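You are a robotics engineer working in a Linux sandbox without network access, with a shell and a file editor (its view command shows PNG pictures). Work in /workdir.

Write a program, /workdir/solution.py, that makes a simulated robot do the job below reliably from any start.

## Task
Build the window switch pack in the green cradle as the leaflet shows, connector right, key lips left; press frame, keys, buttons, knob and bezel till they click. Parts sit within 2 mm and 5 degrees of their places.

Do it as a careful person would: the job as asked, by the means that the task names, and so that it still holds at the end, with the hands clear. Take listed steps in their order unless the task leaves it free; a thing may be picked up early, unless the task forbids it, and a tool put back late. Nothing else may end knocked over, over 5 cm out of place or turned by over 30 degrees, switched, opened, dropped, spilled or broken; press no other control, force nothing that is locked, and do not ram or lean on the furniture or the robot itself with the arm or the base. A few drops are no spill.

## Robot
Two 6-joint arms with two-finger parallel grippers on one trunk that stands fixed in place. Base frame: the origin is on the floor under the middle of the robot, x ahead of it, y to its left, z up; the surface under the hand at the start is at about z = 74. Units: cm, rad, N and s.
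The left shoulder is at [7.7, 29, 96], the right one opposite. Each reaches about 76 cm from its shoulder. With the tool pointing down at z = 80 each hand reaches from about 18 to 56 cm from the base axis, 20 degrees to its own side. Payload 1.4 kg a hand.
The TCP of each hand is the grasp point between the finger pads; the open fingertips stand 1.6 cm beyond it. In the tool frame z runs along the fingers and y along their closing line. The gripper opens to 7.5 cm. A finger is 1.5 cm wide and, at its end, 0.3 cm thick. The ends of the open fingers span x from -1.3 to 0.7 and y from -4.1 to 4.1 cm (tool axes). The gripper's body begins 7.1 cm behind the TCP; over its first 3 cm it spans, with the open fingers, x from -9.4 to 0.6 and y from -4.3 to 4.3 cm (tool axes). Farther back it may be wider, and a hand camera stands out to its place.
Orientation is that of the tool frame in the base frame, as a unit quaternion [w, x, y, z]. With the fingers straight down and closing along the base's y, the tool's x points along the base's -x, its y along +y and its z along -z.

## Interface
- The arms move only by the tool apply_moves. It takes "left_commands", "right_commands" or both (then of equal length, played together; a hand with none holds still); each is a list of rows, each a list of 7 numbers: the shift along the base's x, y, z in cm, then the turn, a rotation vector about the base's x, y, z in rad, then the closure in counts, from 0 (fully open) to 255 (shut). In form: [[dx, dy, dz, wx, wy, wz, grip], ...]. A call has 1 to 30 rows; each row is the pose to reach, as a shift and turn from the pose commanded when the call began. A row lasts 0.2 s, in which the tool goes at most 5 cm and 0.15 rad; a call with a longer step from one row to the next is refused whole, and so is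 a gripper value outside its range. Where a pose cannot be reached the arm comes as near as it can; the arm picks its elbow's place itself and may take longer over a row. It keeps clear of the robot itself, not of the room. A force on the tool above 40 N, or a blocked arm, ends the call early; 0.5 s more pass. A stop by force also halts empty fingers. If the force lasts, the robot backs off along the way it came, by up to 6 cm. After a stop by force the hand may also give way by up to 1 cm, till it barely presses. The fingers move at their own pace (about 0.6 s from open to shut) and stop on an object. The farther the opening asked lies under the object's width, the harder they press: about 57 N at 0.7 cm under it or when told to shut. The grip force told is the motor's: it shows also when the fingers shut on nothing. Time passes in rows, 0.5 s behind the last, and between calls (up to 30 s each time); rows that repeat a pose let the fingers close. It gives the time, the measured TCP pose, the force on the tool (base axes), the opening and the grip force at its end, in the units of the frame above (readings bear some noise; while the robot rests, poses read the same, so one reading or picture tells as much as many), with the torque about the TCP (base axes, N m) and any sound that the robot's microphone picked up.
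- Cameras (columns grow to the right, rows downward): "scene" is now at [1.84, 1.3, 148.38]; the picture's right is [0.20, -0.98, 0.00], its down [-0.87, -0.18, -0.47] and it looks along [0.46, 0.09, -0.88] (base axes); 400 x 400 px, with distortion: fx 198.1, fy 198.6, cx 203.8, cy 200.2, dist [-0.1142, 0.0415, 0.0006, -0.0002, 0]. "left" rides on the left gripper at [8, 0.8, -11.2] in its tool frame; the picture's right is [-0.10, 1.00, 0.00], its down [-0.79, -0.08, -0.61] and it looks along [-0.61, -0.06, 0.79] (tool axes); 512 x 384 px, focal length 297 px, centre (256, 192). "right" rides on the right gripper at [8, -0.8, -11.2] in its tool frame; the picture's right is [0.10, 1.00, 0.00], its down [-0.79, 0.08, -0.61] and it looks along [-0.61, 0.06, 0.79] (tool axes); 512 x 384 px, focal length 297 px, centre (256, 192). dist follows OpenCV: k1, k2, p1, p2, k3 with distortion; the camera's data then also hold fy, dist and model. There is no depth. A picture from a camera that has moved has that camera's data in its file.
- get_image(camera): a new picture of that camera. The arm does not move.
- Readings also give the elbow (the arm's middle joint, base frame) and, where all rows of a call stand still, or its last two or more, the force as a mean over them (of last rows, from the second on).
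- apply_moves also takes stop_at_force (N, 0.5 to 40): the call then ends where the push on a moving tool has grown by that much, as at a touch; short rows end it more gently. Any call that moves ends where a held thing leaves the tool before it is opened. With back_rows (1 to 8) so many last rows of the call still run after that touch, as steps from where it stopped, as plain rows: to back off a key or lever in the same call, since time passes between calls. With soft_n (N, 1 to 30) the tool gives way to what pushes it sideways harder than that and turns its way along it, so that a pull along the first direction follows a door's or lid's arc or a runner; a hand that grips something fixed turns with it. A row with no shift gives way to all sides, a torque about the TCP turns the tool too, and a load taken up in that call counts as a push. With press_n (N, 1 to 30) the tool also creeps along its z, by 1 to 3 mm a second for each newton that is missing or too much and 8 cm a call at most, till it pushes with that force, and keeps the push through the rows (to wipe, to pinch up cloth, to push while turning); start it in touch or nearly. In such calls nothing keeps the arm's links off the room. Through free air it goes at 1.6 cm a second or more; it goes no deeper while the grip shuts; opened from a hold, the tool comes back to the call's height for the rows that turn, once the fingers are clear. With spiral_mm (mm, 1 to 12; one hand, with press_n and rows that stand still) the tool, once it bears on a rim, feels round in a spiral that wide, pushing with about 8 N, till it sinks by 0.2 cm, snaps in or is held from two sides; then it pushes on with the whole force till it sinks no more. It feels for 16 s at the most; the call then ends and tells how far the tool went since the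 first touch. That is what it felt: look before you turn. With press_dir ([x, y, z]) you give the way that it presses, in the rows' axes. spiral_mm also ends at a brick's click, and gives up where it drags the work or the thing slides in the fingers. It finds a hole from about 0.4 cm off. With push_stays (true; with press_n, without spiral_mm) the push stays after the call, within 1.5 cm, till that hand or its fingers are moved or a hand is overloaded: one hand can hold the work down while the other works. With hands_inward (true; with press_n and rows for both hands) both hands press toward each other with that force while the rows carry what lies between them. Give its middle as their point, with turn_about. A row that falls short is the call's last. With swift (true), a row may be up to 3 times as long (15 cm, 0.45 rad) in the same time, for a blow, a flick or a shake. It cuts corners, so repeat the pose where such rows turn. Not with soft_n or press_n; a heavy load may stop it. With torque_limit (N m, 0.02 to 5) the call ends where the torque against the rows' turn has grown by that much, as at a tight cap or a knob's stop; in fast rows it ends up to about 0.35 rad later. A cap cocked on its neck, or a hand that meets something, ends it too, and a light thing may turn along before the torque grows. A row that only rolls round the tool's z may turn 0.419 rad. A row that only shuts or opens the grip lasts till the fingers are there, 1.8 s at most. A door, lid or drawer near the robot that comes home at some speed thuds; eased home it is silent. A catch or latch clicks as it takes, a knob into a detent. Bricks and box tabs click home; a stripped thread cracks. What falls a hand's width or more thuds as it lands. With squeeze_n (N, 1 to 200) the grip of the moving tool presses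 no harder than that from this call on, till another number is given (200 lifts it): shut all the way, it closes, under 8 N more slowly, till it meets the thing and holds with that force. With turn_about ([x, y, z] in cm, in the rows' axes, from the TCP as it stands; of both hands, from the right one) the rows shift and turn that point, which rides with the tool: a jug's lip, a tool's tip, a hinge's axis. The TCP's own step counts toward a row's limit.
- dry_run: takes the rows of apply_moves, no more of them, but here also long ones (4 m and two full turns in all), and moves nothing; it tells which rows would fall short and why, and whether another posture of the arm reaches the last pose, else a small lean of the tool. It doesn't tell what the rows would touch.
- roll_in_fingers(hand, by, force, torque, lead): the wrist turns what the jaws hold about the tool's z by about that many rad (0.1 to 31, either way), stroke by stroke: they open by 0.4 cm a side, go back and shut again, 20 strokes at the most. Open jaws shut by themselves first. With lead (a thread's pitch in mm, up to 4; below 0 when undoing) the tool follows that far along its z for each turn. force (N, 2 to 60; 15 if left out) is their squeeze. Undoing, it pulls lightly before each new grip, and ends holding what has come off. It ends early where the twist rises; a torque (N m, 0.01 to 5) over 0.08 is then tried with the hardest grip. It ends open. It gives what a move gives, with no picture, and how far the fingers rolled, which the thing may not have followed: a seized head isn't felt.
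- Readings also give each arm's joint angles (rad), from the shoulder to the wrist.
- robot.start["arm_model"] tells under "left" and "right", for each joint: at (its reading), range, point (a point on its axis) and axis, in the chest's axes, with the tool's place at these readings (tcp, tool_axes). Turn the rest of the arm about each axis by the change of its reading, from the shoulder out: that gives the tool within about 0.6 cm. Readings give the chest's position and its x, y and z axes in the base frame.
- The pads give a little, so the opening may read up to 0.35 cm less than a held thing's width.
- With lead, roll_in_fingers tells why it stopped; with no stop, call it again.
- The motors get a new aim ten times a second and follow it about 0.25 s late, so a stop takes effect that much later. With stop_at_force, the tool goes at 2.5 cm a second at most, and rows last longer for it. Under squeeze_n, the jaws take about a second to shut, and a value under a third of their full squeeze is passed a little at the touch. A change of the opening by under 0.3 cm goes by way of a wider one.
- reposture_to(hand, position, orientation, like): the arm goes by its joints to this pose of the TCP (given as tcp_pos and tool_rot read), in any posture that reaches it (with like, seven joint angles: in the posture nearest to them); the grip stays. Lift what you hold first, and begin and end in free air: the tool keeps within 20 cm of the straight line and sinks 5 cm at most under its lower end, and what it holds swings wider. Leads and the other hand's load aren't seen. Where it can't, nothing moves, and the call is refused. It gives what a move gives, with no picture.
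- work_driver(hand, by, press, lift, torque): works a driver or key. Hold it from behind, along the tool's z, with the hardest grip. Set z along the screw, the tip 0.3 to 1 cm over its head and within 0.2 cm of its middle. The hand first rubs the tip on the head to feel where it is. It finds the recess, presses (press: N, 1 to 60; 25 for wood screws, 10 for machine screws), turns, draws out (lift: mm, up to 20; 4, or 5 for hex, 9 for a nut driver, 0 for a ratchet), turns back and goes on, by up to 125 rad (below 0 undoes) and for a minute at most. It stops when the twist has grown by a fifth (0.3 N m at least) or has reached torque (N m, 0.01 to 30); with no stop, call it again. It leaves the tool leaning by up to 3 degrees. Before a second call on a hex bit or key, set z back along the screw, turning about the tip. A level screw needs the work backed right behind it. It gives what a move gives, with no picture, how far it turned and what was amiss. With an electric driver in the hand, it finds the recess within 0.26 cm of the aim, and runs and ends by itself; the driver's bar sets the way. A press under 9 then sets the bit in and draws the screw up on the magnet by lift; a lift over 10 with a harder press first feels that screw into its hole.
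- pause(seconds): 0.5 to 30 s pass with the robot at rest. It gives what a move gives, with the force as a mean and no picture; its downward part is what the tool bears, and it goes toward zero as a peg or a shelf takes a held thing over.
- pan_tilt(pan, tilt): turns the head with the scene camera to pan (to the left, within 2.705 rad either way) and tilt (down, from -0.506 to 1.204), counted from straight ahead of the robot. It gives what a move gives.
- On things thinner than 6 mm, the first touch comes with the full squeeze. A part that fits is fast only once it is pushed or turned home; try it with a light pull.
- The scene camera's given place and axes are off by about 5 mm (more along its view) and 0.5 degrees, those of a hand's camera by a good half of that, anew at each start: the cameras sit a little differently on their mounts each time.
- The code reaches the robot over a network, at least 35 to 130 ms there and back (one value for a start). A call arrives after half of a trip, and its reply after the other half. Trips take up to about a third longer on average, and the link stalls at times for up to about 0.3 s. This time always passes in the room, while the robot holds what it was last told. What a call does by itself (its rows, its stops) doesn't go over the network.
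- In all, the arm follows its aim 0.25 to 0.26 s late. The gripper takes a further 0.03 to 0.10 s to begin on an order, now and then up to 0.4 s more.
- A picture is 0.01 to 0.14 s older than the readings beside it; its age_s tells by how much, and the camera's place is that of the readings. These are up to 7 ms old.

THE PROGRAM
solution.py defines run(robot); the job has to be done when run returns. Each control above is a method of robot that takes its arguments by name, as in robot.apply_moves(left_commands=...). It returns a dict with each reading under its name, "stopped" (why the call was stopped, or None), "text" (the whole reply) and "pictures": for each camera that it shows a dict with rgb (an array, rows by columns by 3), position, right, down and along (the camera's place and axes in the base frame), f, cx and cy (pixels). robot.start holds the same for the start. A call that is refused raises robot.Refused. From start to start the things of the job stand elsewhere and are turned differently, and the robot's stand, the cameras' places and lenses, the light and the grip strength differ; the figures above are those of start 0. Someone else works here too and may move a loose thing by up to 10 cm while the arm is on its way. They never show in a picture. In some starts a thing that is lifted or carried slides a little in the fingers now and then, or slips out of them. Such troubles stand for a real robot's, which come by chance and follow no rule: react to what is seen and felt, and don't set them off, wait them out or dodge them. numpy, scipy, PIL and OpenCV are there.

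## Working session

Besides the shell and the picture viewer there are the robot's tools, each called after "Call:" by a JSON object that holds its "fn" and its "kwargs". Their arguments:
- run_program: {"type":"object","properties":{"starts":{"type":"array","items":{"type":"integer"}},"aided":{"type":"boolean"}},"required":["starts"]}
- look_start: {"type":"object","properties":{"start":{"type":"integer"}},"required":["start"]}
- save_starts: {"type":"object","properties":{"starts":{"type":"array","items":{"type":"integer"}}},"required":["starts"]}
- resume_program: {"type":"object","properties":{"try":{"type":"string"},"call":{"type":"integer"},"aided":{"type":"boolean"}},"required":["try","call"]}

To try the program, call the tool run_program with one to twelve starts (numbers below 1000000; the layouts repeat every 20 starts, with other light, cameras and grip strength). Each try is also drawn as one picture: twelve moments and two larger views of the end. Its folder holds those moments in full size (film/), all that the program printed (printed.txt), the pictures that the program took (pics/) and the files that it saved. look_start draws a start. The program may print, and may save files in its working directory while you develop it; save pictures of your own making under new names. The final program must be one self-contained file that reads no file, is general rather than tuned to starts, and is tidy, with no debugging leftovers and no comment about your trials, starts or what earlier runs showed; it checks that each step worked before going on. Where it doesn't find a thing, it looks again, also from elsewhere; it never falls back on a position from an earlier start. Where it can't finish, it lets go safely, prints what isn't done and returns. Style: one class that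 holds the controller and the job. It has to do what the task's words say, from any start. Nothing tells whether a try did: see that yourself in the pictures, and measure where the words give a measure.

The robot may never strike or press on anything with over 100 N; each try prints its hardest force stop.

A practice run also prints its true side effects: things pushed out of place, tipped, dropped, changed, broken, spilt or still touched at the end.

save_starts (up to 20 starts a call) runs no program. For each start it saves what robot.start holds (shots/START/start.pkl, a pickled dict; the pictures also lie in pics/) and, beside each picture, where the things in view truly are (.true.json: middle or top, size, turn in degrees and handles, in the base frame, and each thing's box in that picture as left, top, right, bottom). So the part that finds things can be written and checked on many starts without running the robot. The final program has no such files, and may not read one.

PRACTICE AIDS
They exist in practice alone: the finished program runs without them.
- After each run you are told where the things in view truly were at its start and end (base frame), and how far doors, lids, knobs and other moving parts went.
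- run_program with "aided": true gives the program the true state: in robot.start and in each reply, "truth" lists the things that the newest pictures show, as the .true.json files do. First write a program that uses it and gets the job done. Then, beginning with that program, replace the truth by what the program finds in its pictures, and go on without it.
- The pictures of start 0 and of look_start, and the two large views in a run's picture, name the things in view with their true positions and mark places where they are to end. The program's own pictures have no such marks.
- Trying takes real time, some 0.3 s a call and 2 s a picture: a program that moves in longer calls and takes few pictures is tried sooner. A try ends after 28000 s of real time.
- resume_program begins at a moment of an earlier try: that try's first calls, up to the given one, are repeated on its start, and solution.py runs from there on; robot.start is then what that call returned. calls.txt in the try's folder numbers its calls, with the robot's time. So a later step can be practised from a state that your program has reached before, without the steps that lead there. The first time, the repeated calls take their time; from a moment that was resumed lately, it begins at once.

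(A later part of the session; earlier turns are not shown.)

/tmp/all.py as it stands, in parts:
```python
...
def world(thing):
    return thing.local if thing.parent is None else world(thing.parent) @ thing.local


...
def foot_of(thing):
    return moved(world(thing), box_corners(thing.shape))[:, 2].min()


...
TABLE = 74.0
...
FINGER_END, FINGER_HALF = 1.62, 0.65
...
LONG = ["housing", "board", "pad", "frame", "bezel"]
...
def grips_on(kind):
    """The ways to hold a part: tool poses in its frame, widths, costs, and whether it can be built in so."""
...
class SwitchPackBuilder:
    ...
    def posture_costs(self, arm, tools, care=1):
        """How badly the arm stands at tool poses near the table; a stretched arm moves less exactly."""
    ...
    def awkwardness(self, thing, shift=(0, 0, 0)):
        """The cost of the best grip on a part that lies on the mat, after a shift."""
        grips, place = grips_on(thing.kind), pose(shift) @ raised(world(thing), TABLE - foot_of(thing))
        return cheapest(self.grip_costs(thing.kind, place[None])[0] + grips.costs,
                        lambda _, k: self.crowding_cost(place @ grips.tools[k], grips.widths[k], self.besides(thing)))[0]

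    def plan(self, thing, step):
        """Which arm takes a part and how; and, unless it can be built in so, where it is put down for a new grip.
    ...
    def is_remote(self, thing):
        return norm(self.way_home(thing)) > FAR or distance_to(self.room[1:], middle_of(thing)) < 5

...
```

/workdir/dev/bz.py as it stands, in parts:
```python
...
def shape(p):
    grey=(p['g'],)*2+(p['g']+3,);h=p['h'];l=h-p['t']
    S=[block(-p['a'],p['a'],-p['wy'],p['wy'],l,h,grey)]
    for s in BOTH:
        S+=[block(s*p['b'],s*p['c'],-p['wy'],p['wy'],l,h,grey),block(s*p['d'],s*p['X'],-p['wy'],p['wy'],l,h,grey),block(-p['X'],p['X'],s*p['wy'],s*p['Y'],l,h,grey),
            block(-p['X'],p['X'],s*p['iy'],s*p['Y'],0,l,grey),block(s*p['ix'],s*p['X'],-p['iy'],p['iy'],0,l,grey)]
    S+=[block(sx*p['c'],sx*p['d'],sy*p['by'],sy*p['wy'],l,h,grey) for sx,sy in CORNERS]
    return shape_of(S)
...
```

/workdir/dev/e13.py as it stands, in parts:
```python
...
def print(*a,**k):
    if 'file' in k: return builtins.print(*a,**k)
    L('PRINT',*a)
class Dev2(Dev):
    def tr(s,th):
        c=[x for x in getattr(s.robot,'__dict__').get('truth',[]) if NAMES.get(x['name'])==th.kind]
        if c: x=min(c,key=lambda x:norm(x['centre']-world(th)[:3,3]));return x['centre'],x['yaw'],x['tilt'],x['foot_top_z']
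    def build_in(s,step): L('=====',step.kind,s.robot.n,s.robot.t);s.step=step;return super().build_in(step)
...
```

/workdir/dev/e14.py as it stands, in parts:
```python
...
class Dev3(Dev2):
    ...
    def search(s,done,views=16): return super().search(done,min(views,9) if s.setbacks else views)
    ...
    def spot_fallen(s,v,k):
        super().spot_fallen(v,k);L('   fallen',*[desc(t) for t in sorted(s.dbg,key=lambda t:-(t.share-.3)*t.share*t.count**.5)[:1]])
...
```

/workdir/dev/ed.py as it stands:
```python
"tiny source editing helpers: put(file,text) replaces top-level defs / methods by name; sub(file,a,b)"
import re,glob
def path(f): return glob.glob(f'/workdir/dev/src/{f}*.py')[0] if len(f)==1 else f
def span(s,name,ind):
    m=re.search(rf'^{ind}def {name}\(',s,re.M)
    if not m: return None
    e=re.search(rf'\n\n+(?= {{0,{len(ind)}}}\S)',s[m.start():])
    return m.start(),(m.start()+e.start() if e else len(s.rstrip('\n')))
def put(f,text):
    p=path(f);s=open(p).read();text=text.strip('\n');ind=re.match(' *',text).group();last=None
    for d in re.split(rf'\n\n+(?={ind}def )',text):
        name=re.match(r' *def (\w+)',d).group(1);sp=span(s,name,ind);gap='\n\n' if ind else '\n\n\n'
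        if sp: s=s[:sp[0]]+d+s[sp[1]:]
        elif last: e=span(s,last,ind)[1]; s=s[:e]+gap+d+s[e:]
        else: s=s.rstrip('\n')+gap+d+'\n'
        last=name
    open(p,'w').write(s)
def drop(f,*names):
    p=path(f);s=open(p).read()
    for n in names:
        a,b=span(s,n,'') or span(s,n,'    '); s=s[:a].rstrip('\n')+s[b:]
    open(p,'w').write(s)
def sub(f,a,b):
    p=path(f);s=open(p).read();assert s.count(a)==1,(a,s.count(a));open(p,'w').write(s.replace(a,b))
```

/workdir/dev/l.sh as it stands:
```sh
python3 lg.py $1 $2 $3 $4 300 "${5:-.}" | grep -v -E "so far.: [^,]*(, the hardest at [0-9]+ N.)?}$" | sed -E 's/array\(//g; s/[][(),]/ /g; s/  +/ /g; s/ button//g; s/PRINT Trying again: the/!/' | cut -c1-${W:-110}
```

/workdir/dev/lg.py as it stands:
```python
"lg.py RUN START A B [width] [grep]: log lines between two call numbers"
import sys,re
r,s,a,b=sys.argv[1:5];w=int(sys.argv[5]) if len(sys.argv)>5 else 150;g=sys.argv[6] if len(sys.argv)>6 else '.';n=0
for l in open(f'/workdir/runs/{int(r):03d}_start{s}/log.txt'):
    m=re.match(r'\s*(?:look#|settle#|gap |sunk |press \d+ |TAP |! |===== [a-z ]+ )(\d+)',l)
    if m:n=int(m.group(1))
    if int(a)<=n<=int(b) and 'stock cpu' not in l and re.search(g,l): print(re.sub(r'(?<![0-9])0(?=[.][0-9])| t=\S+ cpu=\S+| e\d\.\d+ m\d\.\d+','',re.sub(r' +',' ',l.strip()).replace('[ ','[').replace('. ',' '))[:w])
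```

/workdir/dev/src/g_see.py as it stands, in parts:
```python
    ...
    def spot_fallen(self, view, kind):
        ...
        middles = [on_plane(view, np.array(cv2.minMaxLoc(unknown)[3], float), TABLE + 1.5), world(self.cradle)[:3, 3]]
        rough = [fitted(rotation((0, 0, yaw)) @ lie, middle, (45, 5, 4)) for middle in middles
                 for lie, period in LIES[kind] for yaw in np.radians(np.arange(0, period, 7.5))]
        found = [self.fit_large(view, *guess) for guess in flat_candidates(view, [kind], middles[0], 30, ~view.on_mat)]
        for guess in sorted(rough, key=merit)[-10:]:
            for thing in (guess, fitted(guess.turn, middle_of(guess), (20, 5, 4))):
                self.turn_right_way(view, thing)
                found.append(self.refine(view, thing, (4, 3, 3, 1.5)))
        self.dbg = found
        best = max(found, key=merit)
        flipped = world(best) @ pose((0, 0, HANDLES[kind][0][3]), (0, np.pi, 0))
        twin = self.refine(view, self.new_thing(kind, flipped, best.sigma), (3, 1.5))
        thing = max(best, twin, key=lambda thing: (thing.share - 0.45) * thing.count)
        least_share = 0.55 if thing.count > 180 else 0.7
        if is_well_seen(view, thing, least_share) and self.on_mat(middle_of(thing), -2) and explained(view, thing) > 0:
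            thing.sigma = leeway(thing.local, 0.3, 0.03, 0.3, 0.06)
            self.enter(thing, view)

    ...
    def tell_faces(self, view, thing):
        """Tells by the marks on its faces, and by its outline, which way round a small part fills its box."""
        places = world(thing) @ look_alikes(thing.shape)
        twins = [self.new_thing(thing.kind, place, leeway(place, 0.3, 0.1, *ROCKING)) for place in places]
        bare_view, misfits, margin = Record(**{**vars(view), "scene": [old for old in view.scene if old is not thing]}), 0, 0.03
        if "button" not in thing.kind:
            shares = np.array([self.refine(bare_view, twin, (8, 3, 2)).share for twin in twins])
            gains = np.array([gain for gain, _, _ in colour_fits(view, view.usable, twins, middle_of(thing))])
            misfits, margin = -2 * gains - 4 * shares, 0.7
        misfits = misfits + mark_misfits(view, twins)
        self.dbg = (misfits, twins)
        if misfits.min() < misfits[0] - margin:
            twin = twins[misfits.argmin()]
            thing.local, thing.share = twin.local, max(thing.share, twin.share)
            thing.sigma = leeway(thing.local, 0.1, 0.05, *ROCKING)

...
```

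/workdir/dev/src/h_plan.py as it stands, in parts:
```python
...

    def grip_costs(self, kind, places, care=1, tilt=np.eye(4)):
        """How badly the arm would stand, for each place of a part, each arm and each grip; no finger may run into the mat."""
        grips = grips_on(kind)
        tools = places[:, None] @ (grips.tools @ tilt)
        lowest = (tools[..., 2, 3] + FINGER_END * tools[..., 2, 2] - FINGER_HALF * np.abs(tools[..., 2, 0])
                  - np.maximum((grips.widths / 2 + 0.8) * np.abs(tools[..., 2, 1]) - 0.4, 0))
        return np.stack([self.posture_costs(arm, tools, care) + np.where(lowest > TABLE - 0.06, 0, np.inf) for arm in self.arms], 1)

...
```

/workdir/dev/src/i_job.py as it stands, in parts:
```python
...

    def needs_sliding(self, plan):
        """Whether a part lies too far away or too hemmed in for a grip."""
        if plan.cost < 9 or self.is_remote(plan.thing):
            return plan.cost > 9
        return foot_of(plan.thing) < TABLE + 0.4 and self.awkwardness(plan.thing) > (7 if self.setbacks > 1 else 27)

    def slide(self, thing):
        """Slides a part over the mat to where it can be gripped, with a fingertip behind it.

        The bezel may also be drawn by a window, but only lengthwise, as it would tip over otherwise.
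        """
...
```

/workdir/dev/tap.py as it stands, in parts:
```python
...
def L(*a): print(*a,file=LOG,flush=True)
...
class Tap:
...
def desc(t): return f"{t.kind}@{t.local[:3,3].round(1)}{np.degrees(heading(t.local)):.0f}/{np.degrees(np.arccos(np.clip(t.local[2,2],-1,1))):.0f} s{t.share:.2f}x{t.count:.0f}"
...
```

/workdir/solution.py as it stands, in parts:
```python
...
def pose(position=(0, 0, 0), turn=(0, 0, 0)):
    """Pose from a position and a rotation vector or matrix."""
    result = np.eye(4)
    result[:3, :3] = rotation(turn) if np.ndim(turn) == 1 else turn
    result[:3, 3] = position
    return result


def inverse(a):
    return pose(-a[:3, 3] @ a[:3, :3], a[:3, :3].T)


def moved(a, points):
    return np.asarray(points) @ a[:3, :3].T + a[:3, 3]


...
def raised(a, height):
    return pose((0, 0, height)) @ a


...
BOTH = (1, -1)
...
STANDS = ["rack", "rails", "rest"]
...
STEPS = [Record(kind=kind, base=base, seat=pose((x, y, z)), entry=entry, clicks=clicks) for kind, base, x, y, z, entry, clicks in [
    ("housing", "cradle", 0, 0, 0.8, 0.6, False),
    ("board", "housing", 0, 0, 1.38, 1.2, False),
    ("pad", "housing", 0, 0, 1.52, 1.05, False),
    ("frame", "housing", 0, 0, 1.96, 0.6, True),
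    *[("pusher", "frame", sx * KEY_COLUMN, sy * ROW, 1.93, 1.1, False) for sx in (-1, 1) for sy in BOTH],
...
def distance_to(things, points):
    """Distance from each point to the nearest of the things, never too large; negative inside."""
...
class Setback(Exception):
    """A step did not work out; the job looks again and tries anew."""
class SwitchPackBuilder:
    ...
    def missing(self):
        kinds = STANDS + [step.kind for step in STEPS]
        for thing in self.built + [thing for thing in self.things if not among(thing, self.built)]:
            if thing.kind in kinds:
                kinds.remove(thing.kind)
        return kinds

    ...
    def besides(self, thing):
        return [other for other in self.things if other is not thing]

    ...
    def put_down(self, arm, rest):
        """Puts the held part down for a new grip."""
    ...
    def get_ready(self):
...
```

```bash
cd /workdir/dev; python3 - <<'E'
from ed import *
put('h','''
    def grip_costs(self, kind, places, care=1, tilt=np.eye(4)):
        """How badly the arm would stand, for each place of a part, each arm and each grip."""
        tools = places[:, None] @ (grips_on(kind).tools @ tilt)
        lowest = tools[..., 2, 3] + FINGER_END * tools[..., 2, 2] - FINGER_HALF * np.abs(tools[..., 2, 0])
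        return np.stack([self.posture_costs(arm, tools, care) + np.where(lowest > TABLE - 0.06, 0, np.inf) for arm in self.arms], 1)
''')
put('i','''
    def needs_sliding(self, plan):
        """Whether a part lies too far away or too hemmed in for a grip, or a grip has failed as one long edge is propped up."""
        thing, on_mat = plan.thing, foot_of(plan.thing) < TABLE + 0.4
        if on_mat and self.failures and thing.kind in LONG and 0.15 < abs(world(thing)[2, 1]) < 0.9:
            return True
        if plan.cost < 9 or self.is_remote(thing):
            return plan.cost > 9
        return on_mat and self.awkwardness(thing) > (7 if self.setbacks > 1 else 27)
''')
sub('g','        self.dbg = found\n','')
sub('g','        self.dbg = (misfits, twins)\n','')
E
cat e14.py; sed -n 165,194p src/c_vis.py; grep -n "\.found\|\.miss\b" *.py src/*.py | cut -c1-100
```

```text
# drop injection harness
from scipy.spatial.transform import Rotation
class Dev3(Dev2):
    def base_of(s,step):
        return next((t for t in s.built if t.kind==step.base),s.cradle)
    def search(s,done,views=16): return super().search(done,min(views,9) if s.setbacks else views)
    def tell_faces(s,v,t):
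        a=t.local;super().tell_faces(v,t);L('   faces',desc(t),'changed'*(a is not t.local),s.tr(t))
    def spot_fallen(s,v,k):
        super().spot_fallen(v,k);L('   fallen',*[desc(t) for t in sorted(s.dbg,key=lambda t:-(t.share-.3)*t.share*t.count**.5)[:1]])
    def hand_over(s,g): L('HANDOVER',s.robot.n);r=super().hand_over(g);L('HANDED',s.robot.n);return r
    def inject(s,arm,step,mode,where):
        th=arm.held;R=s.rng;s.withdraw(s.other(arm));n=6000
        P=np.tile(np.eye(4),(n,1,1))
        roll={'flat':(0,.3),'side':(1.45,1.65),'top':(1.9,3.1),'any':(.7,2.)}[mode]
        if mode=='top':
            F=pose((0,0,HANDLES[th.kind][0][3]),ON_TOP);th.local=th.prior=th.local@F
            try: arm=s.hand_over(arm)
            finally: th.local=th.prior=th.local@F
            roll=(2.9,3.14)
        ax=np.c_[R.choice([-1,1],n),np.zeros((n,2))] if step.kind in LONG else unit(np.c_[R.normal(0,1,(n,2)),np.zeros(n)])
        P[:,:3,:3]=(Rotation.from_euler('z',R.uniform(0,6.3,(n,1)))*Rotation.from_rotvec(ax*R.uniform(*roll,(n,1)))).as_matrix()
        if where=='pack': xy=moved(s.bench.local,R.uniform(-1,1,(n,3))*((8,5,0) if step.kind in LONG else (7,2.5,0)))
        else:
            c=s.cells();c=c[(distance_to(s.besides(th),c)>(3 if where=='mat' else -1))&s.on_mat(c,8)&(norm(c-s.bench.local[:3,3])<24)];xy=c[R.integers(len(c),size=n)]
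        P[:,:3,3]=xy;T=P@inverse(th.local)
        pts=np.vstack([finger_points(min(th.width+2,7.5)),s.load_corners(arm)])
        low=np.minimum(carried(T,pts)[...,2].min(1),(carried(T,HAND_SPHERES[:,:3])[...,2]-HAND_SPHERES[:,3]).min(1))
        T[:,2,3]+=TABLE+(5.2 if where=='pack' else 4.2)-low
        _,sl,bend=s.reach(arm,T);T=T[(sl>.15)&(bend>.4)];T=T[s.clearance(arm,T)>3][:12]
        if not len(T): L('NO INJECT',mode);return
        T=T[(T@th.local)[:,2,3].argmin()]
        s.travel(arm,T);s.set_fingers(arm,min(th.width+2.5,7.5));s.glide(arm,s.tool(arm)@pose((0,0,-4)),3);s.lift_off(arm,5);s.travel(arm,raised(s.seated_tool(arm,step),8) if mode!='top' else raised(s.tool(arm),2));s.set_fingers(arm,0)
        s.robot.get_image(camera='scene')
        L('INJECT',s.robot.n,step.kind,mode,where,[(moved(inverse(s.bench.local),x['centre']).round(1),x['tilt']) for x in s.robot.truth if NAMES.get(x['name'])==step.kind])
        s.out.append(f'{step.kind}:{mode}:{where}')
        raise Setback('injected')
    def insert(s,arm,step):
        L('HOLDING',s.robot.n,s.tr(arm.held))
        if s.todo: s.inject(arm,step,*s.todo.pop(0))
        if s.skip: s.set_aside(arm);raise Skip
        return super().insert(arm,step)
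    def recover(s):
        if s.setbacks>s.limit: super().recover();raise Skip('gave up')
        super().recover()
class Skip(Exception): pass
def run(robot):
    t=Tap(robot); b=Dev3(t);seed=int(abs(sum(robot.start['left_tcp_pos'])+7*sum(robot.start['right_tcp_pos']))*100)+int(robot.start['pictures']['scene']['rgb'].sum());b.rng=R=np.random.default_rng(seed);b.out=[]
    def do(step,todo,skip):
        b.todo,b.skip,b.limit=todo,skip,len(todo)+3
        try: b.build_in(step)
        except (Skip,Setback) as e:
            if str(e): L('PRINT GAVE UP',step.kind);b.out.append('FAIL')
    try:
        b.get_ready();W=lambda:str(R.choice(['pack','mat','any']))
        for st in STEPS[:4]+STEPS[-1:]:
            modes=['flat','top','top']+['side']*(st.kind in('housing','bezel'))
            do(st,[(str(R.choice(modes)),W()) for _ in range(1+(st.kind=='housing'))] if st.kind=='housing' or R.random()<.6 else [],len(b.built)<LONG.index(st.kind) or st.kind=='bezel')
        for k in R.choice([4,8,10,12,13,14,15],3,replace=False):
            do(STEPS[k],[('any',str(R.choice(['pack','any'])))],True)
        builtins.print(len(b.built),b.out.count('FAIL'),len(b.out))
    except Exception: L(traceback.format_exc()); builtins.print('EXC',len(b.built))
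            pull += jacobian.T @ (miss * weight)
        drift = np.concatenate([offset(item.prior, item.local) for item in free])
        step = np.linalg.solve(information + np.diag(stiffness), pull - stiffness * drift)
        for item, change in zip(free, step.reshape(-1, 6)):
            item.local = item.local @ pose(change[:3], change[3:])
    return information


def fit(pairs, free, scene, reaches=(4, 2, 1.5)):
    """Fits the free nodes to the pictures. pairs lists (view, thing); a reach over 6 pixels is searched as a whole.

    The result tells for each pair the share of its edges that were found, and how many there are in view.
    """
    result = Record(share=np.zeros(len(pairs)), count=np.zeros(len(pairs)), information=np.zeros((6 * len(free),) * 2))
    for reach in reaches:
        found = [probes(view, thing, scene) for view, thing in pairs]
        measured = [(slide if reach > 6 else match)(probe, reach) for probe in found if probe]
        if measured and free:
            result.information = adjust(measured, free, 50 if reach > 6 else 0.3 + 0.4 * reach)
    result.found = found
    for k, probe in enumerate(found):
        if probe:
            pixel, depth = project(probe.view, moved(world(probe.thing), probe.points))
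            miss = ((probe.target - pixel) * probe.normal).sum(1) / np.hypot(1, 0.04 * probe.view.focal / depth)
            probe.miss = miss
            worth = np.minimum(norm(probe.jump), 90) * np.minimum(norm(probe.along), 5)
            result.share[k] = np.average(np.clip((probe.score - 0.3) / 0.35, 0, 1) * np.exp(-miss ** 4), weights=worth + 1e-6)
            result.count[k] = len(miss)
    return result

bundle.py:36:            match(p,reach);p.miss=p.shift
lib.py:14:        for a,d,m,w in zip(px,p.along,p.miss,p.score):
m1.py:26:mont([draw(info[0],res[0].found),draw(info[3],res[3].found),draw(pairs[0][0],res[-1].found)
m2.py:11:    ims.append(draw(items[k][0][0][0],res[k].found,2.7))
meas.py:15:        for a,d,m,w in zip(px,p.along,p.miss,p.score):
meas.py:56:            for p in r.found:
meas.py:66:                Js.append(np.array(J).T);ms.append(p.miss);ws.append(p.weight/(1+(p.miss/
meas.py:77:    print(' share',np.round([r.share.mean() for r in res],2),'mad',np.median(np.abs(np.co
src/c_vis.py:184:    result.found = found
src/c_vis.py:189:            probe.miss = miss
```

```bash
cd /workdir/dev; python3 - <<'E'
from ed import *
sub('c','    result.found = found\n','')
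sub('c','            probe.miss = miss\n','')
sub('e14.py',"""    def spot_fallen(s,v,k):
        super().spot_fallen(v,k);L('   fallen',*[desc(t) for t in sorted(s.dbg,key=lambda t:-(t.share-.3)*t.share*t.count**.5)[:1]])
""","")
E
cat > e17.py <<'E'
class Dev3(Dev2):
    def insert(s,arm,step):
        if step.kind in s.todo:
            s.todo.remove(step.kind);th=arm.held
            O=s.besides(th);R=[]
            for st in O:
                if st.kind in('rails','rest','rack'):
                    for sg in BOTH:
                        for yaw in (0,np.pi):
                            r=world(st)@pose((0,sg*(st.shape.high[1]+1),st.shape.high[2]),(0,0,yaw));T=r@inverse(th.local)
                            room=distance_to([o for o in O if o is not st],moved(raised(r,-.8),th.shape.mids)).min()
                            R.append((float(s.posture_costs(arm,T[None])[0])+10*max(1-room,0),r,st.kind))
            c,r,k=min(R,key=lambda x:x[0])
            if c<6:
                s.put_down(arm,r);L('PRINT INJECT',s.robot.n,step.kind,k,s.tr(th));raise Setback('injected')
        return super().insert(arm,step)
def run(robot):
    t=Tap(robot); b=Dev3(t);b.todo=['board','pad','frame']
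    try:
        b.get_ready();b.search(lambda: set(LONG+STANDS).isdisjoint(b.missing()), 5)
        for st in STEPS[:4]: b.build_in(st)
        builtins.print(len(b.built),b.snaps)
    except Exception: L(traceback.format_exc()); builtins.print('EXC',len(b.built))
E
cat src/*.py tap.py e13.py e17.py > ../solution.py; python3 chk.py
```

```text
unused: ['os'] ['__init__', 'build']
```

Call:
{"fn": "run_program", "kwargs": {"starts": [99,105,121,122,123,124], "aided": true}}

```text
start 99: the program ran to its end; ended at 506 s after 212 calls; force stops 0; side effects: none; picture: runs/038_start99/film.png
truly, at the start (base frame, cm): dark grey housing middle [44.7, 30.5, 74.9], turned -45.0 degrees; green circuit board middle [34.5, 30.3, 74.1], turned -46.0 degrees; silicone key pad middle [24.6, 20.9, 75.5], turned -43.0 degrees; orange pusher middle [53.0, 18.5, 75.0], turned 51.0 degrees; orange pusher middle [47.6, -3.3, 75.0], turned 118.0 degrees; orange pusher middle [43.4, 21.5, 75.0], turned 108.0 degrees; orange pusher middle [53.7, -2.5, 75.0], turned -153.0 degrees; white guide frame middle [26.3, 6.2, 75.3], turned -47.0 degrees; silver window key middle [58.6, 3.7, 74.9], turned -38.0 degrees; silver window key middle [56.4, 7.3, 74.9], turned -45.0 degrees; black window key middle [52.4, 1.4, 74.9], turned -171.0 degrees; black window key middle [56.8, -5.8, 74.9], turned -94.0 degrees; red push button middle [63.2, 0.1, 74.7], turned 34.0 degrees; blue push button middle [32.7, -2.1, 74.7], turned 108.0 degrees; green push button middle [46.4, -8.4, 74.7], turned -18.0 degrees; black mirror knob middle [34.2, 14.0, 75.0], turned 40.0 degrees
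truly, at the end (base frame, cm): dark grey housing middle [46.8, 11.2, 75.7], turned -45.0 degrees; green circuit board middle [33.7, 30.7, 74.1], turned -45.0 degrees; silicone key pad middle [24.6, 20.9, 75.5], turned -43.0 degrees; orange pusher middle [43.4, 21.5, 75.0], turned 108.0 degrees; white guide frame middle [26.3, 6.2, 75.3], turned -47.0 degrees; silver window key middle [58.6, 3.7, 74.9], turned -38.0 degrees; silver window key middle [56.4, 7.3, 74.9], turned -45.0 degrees; black window key middle [52.4, 1.4, 74.9], turned -171.0 degrees; black window key middle [56.8, -5.8, 74.9], turned -94.0 degrees; blue push button middle [32.7, -2.1, 74.7], turned 108.0 degrees; grey trim bezel middle [64.4, 8.4, 74.7], turned 137.0 degrees; grey tray middle [10.1, 41.9, 75.1], turned -45.0 degrees; leaflet middle [67.0, 31.3, 87.3], turned -49.0 degrees; door middle [15.7, -79.3, 99.9], turned to 0.0 degrees (shut 0.0, open 100.0)
truly, parts that move: door turns from 0 (shut) to 100 (open) degrees: 0 at the start, 0 to 0 on the way, 0 at the end
EXC 1

start 105: the program ran to its end; ended at 727 s after 287 calls; force stops 0; side effects: none; picture: runs/038_start105/film.png
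truly, at the start (base frame, cm): dark grey housing middle [58.4, -10.4, 74.9], turned -93.0 degrees; green circuit board middle [49.4, -8.9, 75.4], turned -89.0 degrees; silicone key pad middle [41.0, -7.9, 75.5], turned -92.0 degrees; orange pusher middle [35.0, -31.5, 75.0], turned 131.0 degrees; orange pusher middle [39.6, -48.3, 75.0], turned 170.0 degrees; orange pusher middle [31.6, -42.1, 75.0], turned -176.0 degrees; orange pusher middle [32.6, -18.4, 75.0], turned -22.0 degrees; white guide frame middle [33.7, -8.0, 75.7], turned -84.0 degrees; silver window key middle [50.5, -42.9, 74.9], turned 47.0 degrees; black window key middle [37.7, -52.3, 74.9], turned 149.0 degrees; red push button middle [28.4, -19.4, 74.7], turned -6.0 degrees; blue push button middle [31.8, -29.8, 74.7], turned 95.0 degrees; black mirror knob middle [36.2, -25.0, 75.0], turned -32.0 degrees; grey trim bezel middle [60.3, -35.8, 74.7], turned -85.0 degrees; grey tray middle [46.8, 17.5, 75.1], turned -90.0 degrees
truly, at the end (base frame, cm): dark grey housing middle [51.0, -30.2, 75.7], turned -90.0 degrees; green circuit board middle [51.0, -29.5, 75.5], turned -90.0 degrees; silicone key pad middle [53.5, -8.7, 75.4], turned -90.0 degrees; orange pusher middle [35.0, -31.5, 75.0], turned 131.0 degrees; orange pusher middle [39.6, -48.3, 75.0], turned 170.0 degrees; orange pusher middle [31.6, -42.1, 75.0], turned -176.0 degrees; orange pusher middle [32.6, -18.4, 75.0], turned -22.0 degrees; white guide frame middle [33.7, -8.0, 75.7], turned -84.0 degrees; silver window key middle [50.5, -42.9, 74.9], turned 47.0 degrees; silver window key middle [59.5, -54.5, 74.9], turned 167.0 degrees; black window key middle [55.0, -48.9, 74.9], turned -96.0 degrees; black window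 key middle [37.7, -52.3, 74.9], turned 149.0 degrees; red push button middle [28.4, -19.4, 74.7], turned -6.0 degrees; blue push button middle [31.8, -29.8, 74.7], turned 95.0 degrees; black mirror knob middle [36.2, -25.0, 75.0], turned -32.0 degrees; grey trim bezel middle [60.3, -35.8, 74.7], turned -85.0 degrees
EXC 2

start 121: the program ran to its end; ended at 534 s after 258 calls; force stops 0; side effects: none; picture: runs/038_start121/film.png
truly, at the start (base frame, cm): dark grey housing middle [55.8, 13.3, 74.9], turned -94.0 degrees; green circuit board middle [46.0, 11.3, 75.4], turned -90.0 degrees; silicone key pad middle [36.6, 11.3, 75.5], turned -99.0 degrees; orange pusher middle [42.8, 20.5, 75.0], turned 120.0 degrees; orange pusher middle [33.4, -21.7, 75.0], turned 154.0 degrees; orange pusher middle [35.6, -26.1, 75.0], turned 153.0 degrees; orange pusher middle [52.7, -29.1, 75.0], turned -58.0 degrees; white guide frame middle [28.1, 12.0, 75.7], turned -84.0 degrees; silver window key middle [48.3, -22.1, 74.9], turned -78.0 degrees; silver window key middle [48.8, -30.5, 74.9], turned -74.0 degrees; black window key middle [38.3, -22.3, 74.9], turned -122.0 degrees; black window key middle [37.3, -34.7, 74.9], turned -114.0 degrees; red push button middle [33.6, 1.1, 74.7], turned -158.0 degrees; blue push button middle [32.3, -30.2, 74.7], turned -154.0 degrees; green push button middle [40.5, 0.7, 74.7], turned -128.0 degrees; black mirror knob middle [27.1, -0.2, 75.0], turned 138.0 degrees
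truly, at the end (base frame, cm): dark grey housing middle [46.0, -10.2, 75.7], turned -90.0 degrees; silicone key pad middle [46.0, -9.6, 75.8], turned -90.0 degrees; orange pusher middle [42.8, 20.5, 75.0], turned 120.0 degrees; orange pusher middle [33.4, -21.7, 75.0], turned 154.0 degrees; orange pusher middle [35.6, -26.1, 75.0], turned 153.0 degrees; white guide frame middle [46.0, -9.5, 76.7], turned -90.0 degrees; silver window key middle [48.3, -22.1, 74.9], turned -78.0 degrees; silver window key middle [48.8, -30.5, 74.9], turned -74.0 degrees; black window key middle [38.3, -22.3, 74.9], turned -122.0 degrees; black window key middle [37.3, -34.7, 74.9], turned -114.0 degrees; red push button middle [33.6, 1.1, 74.7], turned -158.0 degrees; blue push button middle [32.3, -30.2, 74.7], turned -154.0 degrees; green push button middle [40.5, 0.7, 74.7], turned -128.0 degrees; black mirror knob middle [27.1, -0.2, 75.0], turned 138.0 degrees; grey trim bezel middle [55.9, -13.7, 74.7], turned -98.0 degrees; leaflet middle [73.0, -5.0, 87.3], turned -87.0 degrees
4 1

start 122: the program ran to its end; ended at 702 s after 346 calls; force stops 0; side effects: none; picture: runs/038_start122/film.png
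truly, at the start (base frame, cm): dark grey housing middle [47.3, 36.5, 74.9], turned -57.0 degrees; green circuit board middle [38.3, 32.9, 75.4], turned -46.0 degrees; silicone key pad middle [31.5, 27.4, 75.5], turned -44.0 degrees; orange pusher middle [62.0, 24.9, 75.0], turned -109.0 degrees; orange pusher middle [50.0, -9.8, 75.0], turned -106.0 degrees; orange pusher middle [37.7, 18.3, 75.0], turned -86.0 degrees; orange pusher middle [47.8, 2.6, 75.0], turned -30.0 degrees; white guide frame middle [23.8, 19.1, 75.3], turned -35.0 degrees; silver window key middle [53.8, 1.5, 74.9], turned 57.0 degrees; silver window key middle [67.1, 8.3, 74.9], turned -42.0 degrees; black window key middle [58.4, 3.3, 74.9], turned -49.0 degrees; black window key middle [64.3, -1.3, 74.9], turned -29.0 degrees; red push button middle [58.9, 21.7, 74.7], turned -109.0 degrees; blue push button middle [35.3, 16.3, 74.7], turned 158.0 degrees; green push button middle [43.6, 19.9, 74.7], turned 177.0 degrees; black mirror knob middle [38.1, 6.9, 75.0], turned 44.0 degrees
truly, at the end (base frame, cm): dark grey housing middle [53.9, 18.2, 75.7], turned -45.0 degrees; green circuit board middle [53.5, 18.7, 75.5], turned -45.0 degrees; silicone key pad middle [53.4, 18.7, 75.8], turned -45.0 degrees; orange pusher middle [62.0, 24.9, 75.0], turned -109.0 degrees; orange pusher middle [50.0, -9.8, 75.0], turned -106.0 degrees; orange pusher middle [37.7, 18.3, 75.0], turned -86.0 degrees; orange pusher middle [47.8, 2.6, 75.0], turned -30.0 degrees; white guide frame middle [53.4, 18.7, 76.7], turned -45.0 degrees; silver window key middle [53.8, 1.5, 74.9], turned 57.0 degrees; silver window key middle [67.1, 8.3, 74.9], turned -42.0 degrees; black window key middle [64.3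, -1.3, 74.9], turned -29.0 degrees; red push button middle [58.9, 21.7, 74.7], turned -109.0 degrees; blue push button middle [35.3, 16.3, 74.7], turned 158.0 degrees; green push button middle [43.6, 19.9, 74.7], turned 177.0 degrees; grey trim bezel middle [70.3, 16.2, 74.7], turned -51.0 degrees; leaflet middle [72.6, 36.2, 87.3], turned -47.0 degrees
truly, parts that move: door turns from 0 (shut) to 100 (open) degrees: 0 at the start, 0 to 0 on the way, 0 at the end
4 1

start 123: the program ran to its end; ended at 591 s after 269 calls; force stops 0; side effects: none; picture: runs/038_start123/film.png
truly, at the start (base frame, cm): dark grey housing middle [37.3, 32.9, 74.9], turned -42.0 degrees; green circuit board middle [29.5, 28.3, 75.2], turned -45.0 degrees; silicone key pad middle [25.8, 19.8, 75.5], turned -43.0 degrees; orange pusher middle [41.4, 45.5, 75.0], turned -30.0 degrees; orange pusher middle [34.6, 15.6, 75.0], turned -57.0 degrees; orange pusher middle [50.9, 17.4, 75.0], turned 76.0 degrees; orange pusher middle [44.9, -10.6, 75.0], turned -147.0 degrees; white guide frame middle [34.3, -0.9, 74.7], turned 115.0 degrees; silver window key middle [54.9, -2.5, 74.9], turned -64.0 degrees; silver window key middle [48.4, -3.1, 74.9], turned -60.0 degrees; black window key middle [52.5, 2.0, 74.9], turned -90.0 degrees; black window key middle [55.3, -9.8, 74.9], turned -174.0 degrees; red push button middle [52.4, 13.7, 74.7], turned -38.0 degrees; blue push button middle [25.5, 4.9, 74.7], turned 43.0 degrees; green push button middle [58.7, -4.2, 74.7], turned 150.0 degrees; black mirror knob middle [44.8, -19.0, 75.0], turned 99.0 degrees
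truly, at the end (base frame, cm): dark grey housing middle [46.8, 11.2, 75.7], turned -45.0 degrees; silicone key pad middle [46.3, 11.6, 75.8], turned -45.0 degrees; orange pusher middle [34.6, 15.6, 75.0], turned -57.0 degrees; orange pusher middle [50.9, 17.4, 75.0], turned 76.0 degrees; orange pusher middle [44.9, -10.6, 75.0], turned -147.0 degrees; white guide frame middle [46.3, 11.7, 76.7], turned -45.0 degrees; silver window key middle [54.9, -2.5, 74.9], turned -64.0 degrees; silver window key middle [48.4, -3.1, 74.9], turned -60.0 degrees; black window key middle [52.5, 2.0, 74.9], turned -90.0 degrees; black window key middle [55.3, -9.8, 74.9], turned -174.0 degrees; red push button middle [52.4, 13.7, 74.7], turned -38.0 degrees; blue push button middle [25.5, 4.9, 74.7], turned 43.0 degrees; green push button middle [58.7, -4.2, 74.7], turned 150.0 degrees; black mirror knob middle [44.8, -19.0, 75.0], turned 99.0 degrees; grey trim bezel middle [62.1, 7.5, 74.7], turned -49.0 degrees; leaflet middle [67.0, 31.1, 87.3], turned -42.0 degrees
truly, parts that move: door turns from 0 (shut) to 100 (open) degrees: 0 at the start, 0 to 0 on the way, 0 at the end
4 1

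start 124: the program ran to its end; ended at 930 s after 384 calls; force stops 0; side effects: none; picture: runs/038_start124/film.png
truly, at the start (base frame, cm): dark grey housing middle [54.1, 28.2, 74.9], turned -41.0 degrees; green circuit board middle [39.9, 27.6, 75.4], turned -58.0 degrees; silicone key pad middle [33.6, 22.7, 75.5], turned -44.0 degrees; orange pusher middle [41.3, 16.1, 75.0], turned 131.0 degrees; orange pusher middle [64.5, -2.2, 75.0], turned 17.0 degrees; orange pusher middle [61.2, 20.4, 75.0], turned 144.0 degrees; orange pusher middle [40.5, 6.4, 75.0], turned -173.0 degrees; white guide frame middle [27.9, 15.2, 75.7], turned -49.0 degrees; silver window key middle [62.3, 2.6, 74.9], turned -24.0 degrees; silver window key middle [59.5, -9.7, 74.9], turned -66.0 degrees; black window key middle [55.1, -4.1, 74.9], turned -53.0 degrees; black window key middle [69.9, -12.4, 74.9], turned 114.0 degrees; red push button middle [50.6, -6.8, 74.7], turned -166.0 degrees; blue push button middle [48.6, 39.8, 74.7], turned -4.0 degrees; green push button middle [49.7, -15.1, 74.7], turned 56.0 degrees; black mirror knob middle [38.9, 0.3, 75.0], turned 25.0 degrees
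truly, at the end (base frame, cm): dark grey housing middle [53.9, 11.1, 75.7], turned -45.0 degrees; green circuit board middle [53.5, 11.6, 75.5], turned -45.0 degrees; silicone key pad middle [53.4, 11.6, 75.8], turned -45.0 degrees; orange pusher middle [41.7, 19.8, 74.4], turned -141.0 degrees; orange pusher middle [64.5, -2.2, 75.0], turned 17.0 degrees; orange pusher middle [61.2, 20.4, 75.0], turned 144.0 degrees; white guide frame middle [53.4, 11.6, 76.7], turned -45.0 degrees; silver window key middle [62.3, 2.6, 74.9], turned -24.0 degrees; black window key middle [55.1, -4.1, 74.9], turned -53.0 degrees; black window key middle [69.9, -12.4, 74.9], turned 114.0 degrees; red push button middle [50.6, -6.8, 74.7], turned -166.0 degrees; blue push button middle [48.6, 39.8, 74.7], turned -4.0 degrees; green push button middle [49.7, -15.1, 74.7], turned 56.0 degrees; grey trim bezel middle [72.4, 4.4, 74.7], turned 128.0 degrees; leaflet middle [76.0, 31.3, 87.3], turned -43.0 degrees
truly, parts that move: door turns from 0 (shut) to 100 (open) degrees: 0 at the start, 0 to 0 on the way, 0 at the end
4 1
```

```bash
cd /workdir/dev; for s in 99 105 121 122 123 124; do echo "== $s"; W=130 sh l.sh 038 $s 0 999 'PRINT|TAP|Error|Setback' | head -30; done
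```

```text
== 99
PRINT INJECT 93 board rails 34.4 29.1 74.8 -45.0 20 74.0 75.6 
PRINT Trying again: injected.
! fingers have not caught the board.
TAP 108 38.09 21.57 75.71 3 -.74 3.93 0 
TAP 119 29.41 28.72 75.89 3 4.7 1.7 0 
TAP 128 26.77 32.72 75.51 3 5 -.17 0 
! fingers have not caught the board.
! fingers have not caught the board.
! fingers have not caught the board.
! fingers have not caught the board.
! fingers have not caught the board.
! fingers have not caught the board.
raise Setback f"the {step.kind} could not be built in" 
<run_path>.Setback: the board could not be built in
== 105
PRINT INJECT 104 board rails 54.6 -8.5 74.9 -90.0 21 74.0 75.8 
PRINT Trying again: injected.
TAP 105 57.46 -7.28 75.78 3 -4.12 -1.82 0 
TAP 114 50.49 -9.24 76.35 3 4.99 .34 0 
PRINT INJECT 187 pad rails 53.9 -8.9 75.2 -90.0 28 74.0 76.4 
PRINT Trying again: injected.
TAP 188 56.57 -9.97 76.23 3 -3.75 2.48 0 
! fingers have not caught the pad.
! fingers have not caught the pad.
! fingers have not caught the pad.
! fingers have not caught the pad.
! fingers have not caught the pad.
! fingers have not caught the pad.
! fingers have not caught the pad.
raise Setback f"the {step.kind} could not be built in" 
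<run_path>.Setback: the pad could not be built in
== 121
PRINT INJECT 81 board rack 33.4 -9.5 74.7 -90.0 16 74.0 75.4 
PRINT Trying again: injected.
! fingers have not caught the board.
PRINT INJECT 160 pad rack 33.1 -9.5 74.8 -90.0 15 74.0 75.5 
PRINT Trying again: injected.
PRINT INJECT 226 frame rack 33.1 -9.5 75.3 -90.0 14 74.0 76.6 
PRINT Trying again: injected.
== 122
PRINT INJECT 76 board rails 29.7 34.7 75.5 45.0 1 75.3 75.8 
PRINT Trying again: injected.
PRINT INJECT 125 pad rails 40.9 35.7 75.1 -45.0 25 74.0 76.2 
PRINT Trying again: injected.
! fingers have not caught the pad.
TAP 140 37.49 33.63 76.04 3 3.21 3.84 0 
! fingers have not caught the pad.
! fingers have not caught the pad.
! fingers have not caught the pad.
! fingers have not caught the pad.
! fingers have not caught the pad.
PRINT INJECT 312 frame rails 41.0 35.8 75.6 -45.0 23 74.0 77.3 
PRINT Trying again: injected.
== 123
! left arm stopped short: stopped in row 11 left hand : the held thing left the tool; the commanded pose is now the measured one.
PRINT INJECT 123 pad rails 33.9 28.7 75.1 -45.0 25 74.0 76.2 
PRINT Trying again: injected.
! fingers have not caught the pad.
TAP 138 32.03 26.94 76.04 3 3.96 3.05 0 
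TAP 147 33.06 27.43 75.62 3 3.89 3.14 0 
PRINT INJECT 238 frame rails 34.0 28.9 75.6 -45.0 21 74.0 77.2 
PRINT Trying again: injected.
== 124
PRINT INJECT 89 board rack 48.1 6.2 74.7 -45.0 15 74.0 75.3 
PRINT Trying again: injected.
! fingers have not caught the board.
TAP 104 54.08 .34 75.32 3 -2.63 3.01 0 
TAP 115 53.18 1.68 75.28 3 -3.34 3.72 0 
TAP 130 49.49 5.37 75.35 3 -3.45 3.62 0 
TAP 139 49.31 5.84 75.31 3 -2.78 2.88 0 
TAP 151 49.16 6.16 75.29 3 -3.95 2.15 0 
TAP 161 49.53 5.91 75.25 3 -3.95 2.15 0 
TAP 170 49.55 5.96 75.24 3 -3.51 1.91 0 
TAP 181 49.53 5.97 75.19 3 -3.95 2.15 0 
PRINT Trying again: no good grip on the board.
TAP 193 49.18 5.85 75.33 3 -3.47 3.6 0 
PRINT INJECT 252 pad rails 40.9 28.8 75.1 -45.0 24 74.0 76.2 
PRINT Trying again: injected.
! fingers have not caught the pad.
TAP 267 38.69 27.06 76.04 3 3.92 3.1 0 
! fingers have not caught the pad.
PRINT INJECT 354 frame rails 41.2 28.8 75.6 -45.0 22 74.0 77.2 
PRINT Trying again: injected.
```

```bash
cd /workdir/dev; W=130 sh l.sh 038 99 105 175 '.' | head -50; echo; W=130 sh l.sh 038 105 186 230 '.' | head -30
```

```text
TAP 108 38.09 21.57 75.71 3 -.74 3.93 0 
look#111 l -0 .6 -0 .1 -0 -0 
settle#112 1.7 -.2 -.6 1 .6 .1 -.7 .5
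press 3 115 -32.9 17.7 -3.7 
view -10 -17. left
look#119 l -.1 .2 .2 0 -.3 -0 res.58
+ new frame@ -10.3 -18 .7 -2/6 s.75x226
+ new board@ -22.5 3.6 1 5/17 s.74x238
plan board@ -22.5 3.6 1 5/17 s.74x238 'left' 32 1.0 False 
TAP 119 29.41 28.72 75.89 3 4.7 1.7 0 
look#121 l -1.3 -.4 .8 -.1 0 -.2 rai.60
settle#122 .2 0 0 .1
press 3 124 20.1 39.8 -4 
view -21 3. left
look#128 l -.7 -.1 .5 -.1 -.2 -0 
+ new board@ -22.5 4.3 .6 2/19 s.98x232
plan board@ -22.5 4.3 .6 2/19 s.98x232 'left' 33 1.0 False 
TAP 128 26.77 32.72 75.51 3 5 -.17 0 
look#130 l .3 -.4 -.4 .1 .1 -0 
settle#131 1.1 -.9 .5 1.0
press 3 133 35.6 36.5 -4.1 
view -21 7. left
look#137 l -0 -.2 .4 0 0 0 rai.29
- lost rails@ -20.8 -3.2 -0 180/0 s.29x92
+ new board@ -22.3 4.7 .1 -1/1 s.61x236
plan board@ -22.3 4.7 .1 -1/1 s.61x236 'left' -1 2.1 False 
look#139 l -.2 -.4 -.3 0 -0 -0 *boa.93
settle#140 .8 .2 .8 .3
settle#141 -2.2 .1 .6 3 -1.9 .1 1.1 1.6
! fingers have not caught the board.
plan board@ -22.4 4.8 0 -1/0 s.93x188 'left' 5 3.1 False 
look#153 l -.2 -.2 -.4 0 -0 -0 *boa.91
settle#154 .7 -1 -1 1.0
settle#155 -.2 -.5 1 .6
! fingers have not caught the board.
plan board@ -22.4 4.7 0 -1/0 s.91x187 'left' 20 3.8 False 
look#164 l -.3 -.1 .2 -0 .1 -0 *boa.84
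settle#165 .3 1.2 -.1 .8
settle#166 1 .4 1.2 .5
! fingers have not caught the board.
plan board@ -22.4 4.6 0 -0/0 s.84x177 'left' 0 4.1 False 
look#175 l 0 -.3 -.2 0 -0 0 *boa.87

look#187 r .1 .5 .2 -.1 .1 0 *pad.28
- lost pad@ -20.6 3 1.2 -0/0 s.28x158
+ new pad@ -20.5 2.8 1 -0/28 s.91x205
PRINT INJECT 187 pad rails 53.9 -8.9 75.2 -90.0 28 74.0 76.4 
PRINT Trying again: injected.
plan pad@ -20.5 2.8 1 -0/28 s.91x205 'left' -26 inf False 
TAP 188 56.57 -9.97 76.23 3 -3.75 2.48 0 
look#191 r .6 -.4 -.4 .1 -0 -.1 rai.54
settle#192 -1.4 -.5 -2.2 1 .5 -.4 -2 .5
press 3 195 -12.5 -34 -7.3 
view -19 5. right
look#199 r -.5 -.2 -.9 -0 -0 0 
view -19 -3. right
look#201 r .4 .4 .3 .1 -0 -.1 
view -27 3. right
look#203 r -.2 .2 -.3 .1 0 -0 
view 3 -1. right
look#205 r -1.5 -1 .4 -.2 -.3 -0 
+ new pad@ 0 .1 1 -0/2 s.71x77
plan pad@ 0 .1 1 -0/2 s.71x77 'right' 2 2.7 False 
look#208 r .2 -.2 -.4 0 -0 0 *pad.33
+ new pad@ -0 0 1.1 -0/0 s.99x60
plan pad@ -0 0 1.1 -0/0 s.99x60 'right' 0 2.3 False 
look#211 r -.7 .1 -.1 -.1 .1 -0 
+ new pad@ -0 0 1.1 0/1 s.89x71
plan pad@ -0 0 1.1 0/1 s.89x71 'right' 0 3.4 False 
look#214 r -.1 -.2 -.2 0 -.1 .1 *pad1.00
settle#215 1 .6 1.7 .7
settle#216 .7 .4 1.5 .5
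! fingers have not caught the pad.
```

```bash
cd /workdir/dev; W=130 sh l.sh 038 122 139 232 '.' | grep -v settle | head -40; S=420 python3 show.py 038 122 151:xx+ 165:xx+ 178:xx+ ; cp /tmp/m.png /tmp/m1.png;  S=420 python3 show.py 038 124 104:xx+ 106:xx+ 141:xx+; python3 -c "
import cv2,numpy as np
a,b=cv2.imread('/tmp/m1.png'),cv2.imread('/tmp/m.png');print(a.shape,b.shape);cv2.imwrite('/tmp/m.png',np.vstack([a,b]))"
```

```text
TAP 140 37.49 33.63 76.04 3 3.21 3.84 0 
look#143 l -.2 .5 -.3 -.1 .2 -0 
press 3 146 -6.1 43.6 -6.8 
view -21 7. left
look#150 l .1 -.5 -.7 -.1 -0 0 
+ new pad@ -20.9 4.6 .1 180/1 s.97x157
plan pad@ -20.9 4.6 .1 180/1 s.97x157 'left' -9 5.4 True 
look#152 l .1 .2 -1.7 -.2 -0 -.1 *pad.92
plan pad@ -20.8 4.5 .1 -0/1 s.92x80 'left' -4 4.9 True 
look#154 l .7 .4 -1.3 -.2 0 0 *pad1.00
! fingers have not caught the pad.
plan pad@ -20.8 4.5 .1 -0/0 s1.00x88 'left' -5 6.3 True 
look#165 l .8 .7 -1.1 -.2 .1 0 *pad1.00
! fingers have not caught the pad.
plan pad@ -20.8 4.7 .1 2/0 s1.00x87 'left' 15 5.8 True 
look#181 l -.6 .1 -1 -.1 .3 0 *pad.97
! fingers have not caught the pad.
plan pad@ -20.9 4.8 .1 1/0 s.97x89 'left' 0 8.0 False 
look#195 l -.7 -.6 -.5 .1 -.1 .1 *pad.97
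! fingers have not caught the pad.
plan pad@ -20.9 4.6 -0 0/0 s.97x167 'left' 20 7.9 False 
look#209 l -.6 -0 -.4 0 .1 .1 *pad.97
! fingers have not caught the pad.
plan pad@ -21 4.6 -0 0/0 s.97x150 'left' 15 6.9 True 
look#226 l .1 -.2 -.3 -0 .1 -0 *pad.97
(420, 1260, 3) (420, 1260, 3)
```

View /tmp/m.png

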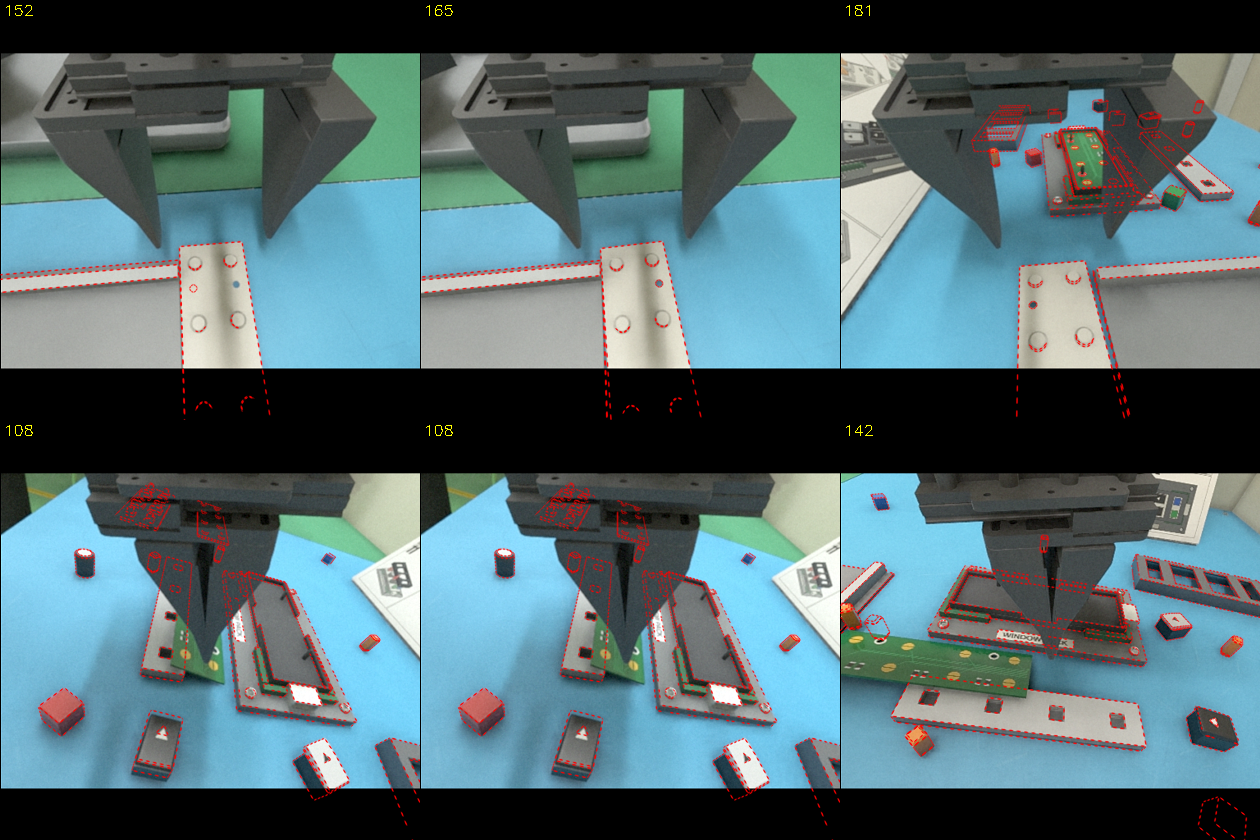

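```bash
cd /workdir/dev; for f in bedded ground explained settled distance_to leeway foot_of; do grep -h "^def $f" -A16 src/*.py | awk 'NR>1&&/^$/{exit}{print}'; done
```

```text
def bedded(shape, place, things):
    """The pose in which a level part comes to lie on the things under it: tilted so that its middle is lowest."""
    points = moved(place, np.stack(np.meshgrid(*np.linspace(shape.low, shape.high, 28).T), -1).reshape(-1, 3))
    points = points[points[:, 2] < points[:, 2].min() + 0.003]
    middle, slopes = points.mean(0), np.array(list(itertools.product(np.linspace(-0.6, 0.6, 31), repeat=2)))
    levels = (ground(things, points) - slopes @ (points - middle)[:, :2].T).max(1)
    best = (levels + 0.2 * norm(slopes)).argmin()
    return pose((*middle[:2], levels[best]), np.arctan((slopes[best, 1], -slopes[best, 0], 0))) @ pose(-middle) @ place
def ground(things, points):
    """The height of the things, or of the table, under each of some points."""
    middle = points[:, :2].mean(0)
    view = node(pose((*middle, 900), ON_TOP), focal=900 - TABLE, centre=np.zeros(2))
    return np.maximum(900 - cast(view, things, (points[:, :2] - middle) * (1, -1))[0], TABLE)
def explained(view, thing):
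    """How many more pixels have the expected tone with the thing in the scene than without it."""
    others = [other for other in view.scene if other is not thing]
    return (surprises(view, others) - surprises(view, others + [thing])).sum()
def settled(kind, place):
    """The pose in which a part that is let go a little tilted comes to lie."""
    corners, axis = moved(place, box_corners(SHAPES[kind])), place[:3, np.abs(place[2, :3]).argmax()]
    turn = rotation(np.cross(axis, (0, 0, np.sign(axis[2])))) @ place[:3, :3]
    return resting(kind, turn, (*corners.mean(0)[:2], corners[:, 2].min()))
def distance_to(things, points):
    """Distance from each point to the nearest of the things, never too large; negative inside."""
    nearest = np.full(points.shape[:-1], 99.0)
    for thing in things:
        low, high, local = thing.shape.low, thing.shape.high, moved(inverse(world(thing)), points)
        beyond = np.abs(local - (low + high) / 2) - (high - low) / 2
        distance = np.array(norm(np.maximum(beyond, 0)) + np.minimum(beyond.max(-1), 0))
        near = distance < 1.5
        if near.any():
            to_solids = [(local[near] @ part.normals.T - part.levels).max(-1) for part in thing.shape.solids]
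            distance[near] = np.maximum(distance[near], np.min(to_solids, 0))
        nearest = np.minimum(nearest, distance)
    return nearest
def leeway(local, shift, turn, rise=0.012, lean=0.004):
    """Sigma, in a thing's own axes, for a thing that may shift and turn on the surface that it lies on."""
    upright = np.abs(local[2, :3]) > 0.7
    return np.r_[np.where(upright, rise, shift), np.where(upright, turn, lean)]
def foot_of(thing):
    return moved(world(thing), box_corners(thing.shape))[:, 2].min()
```

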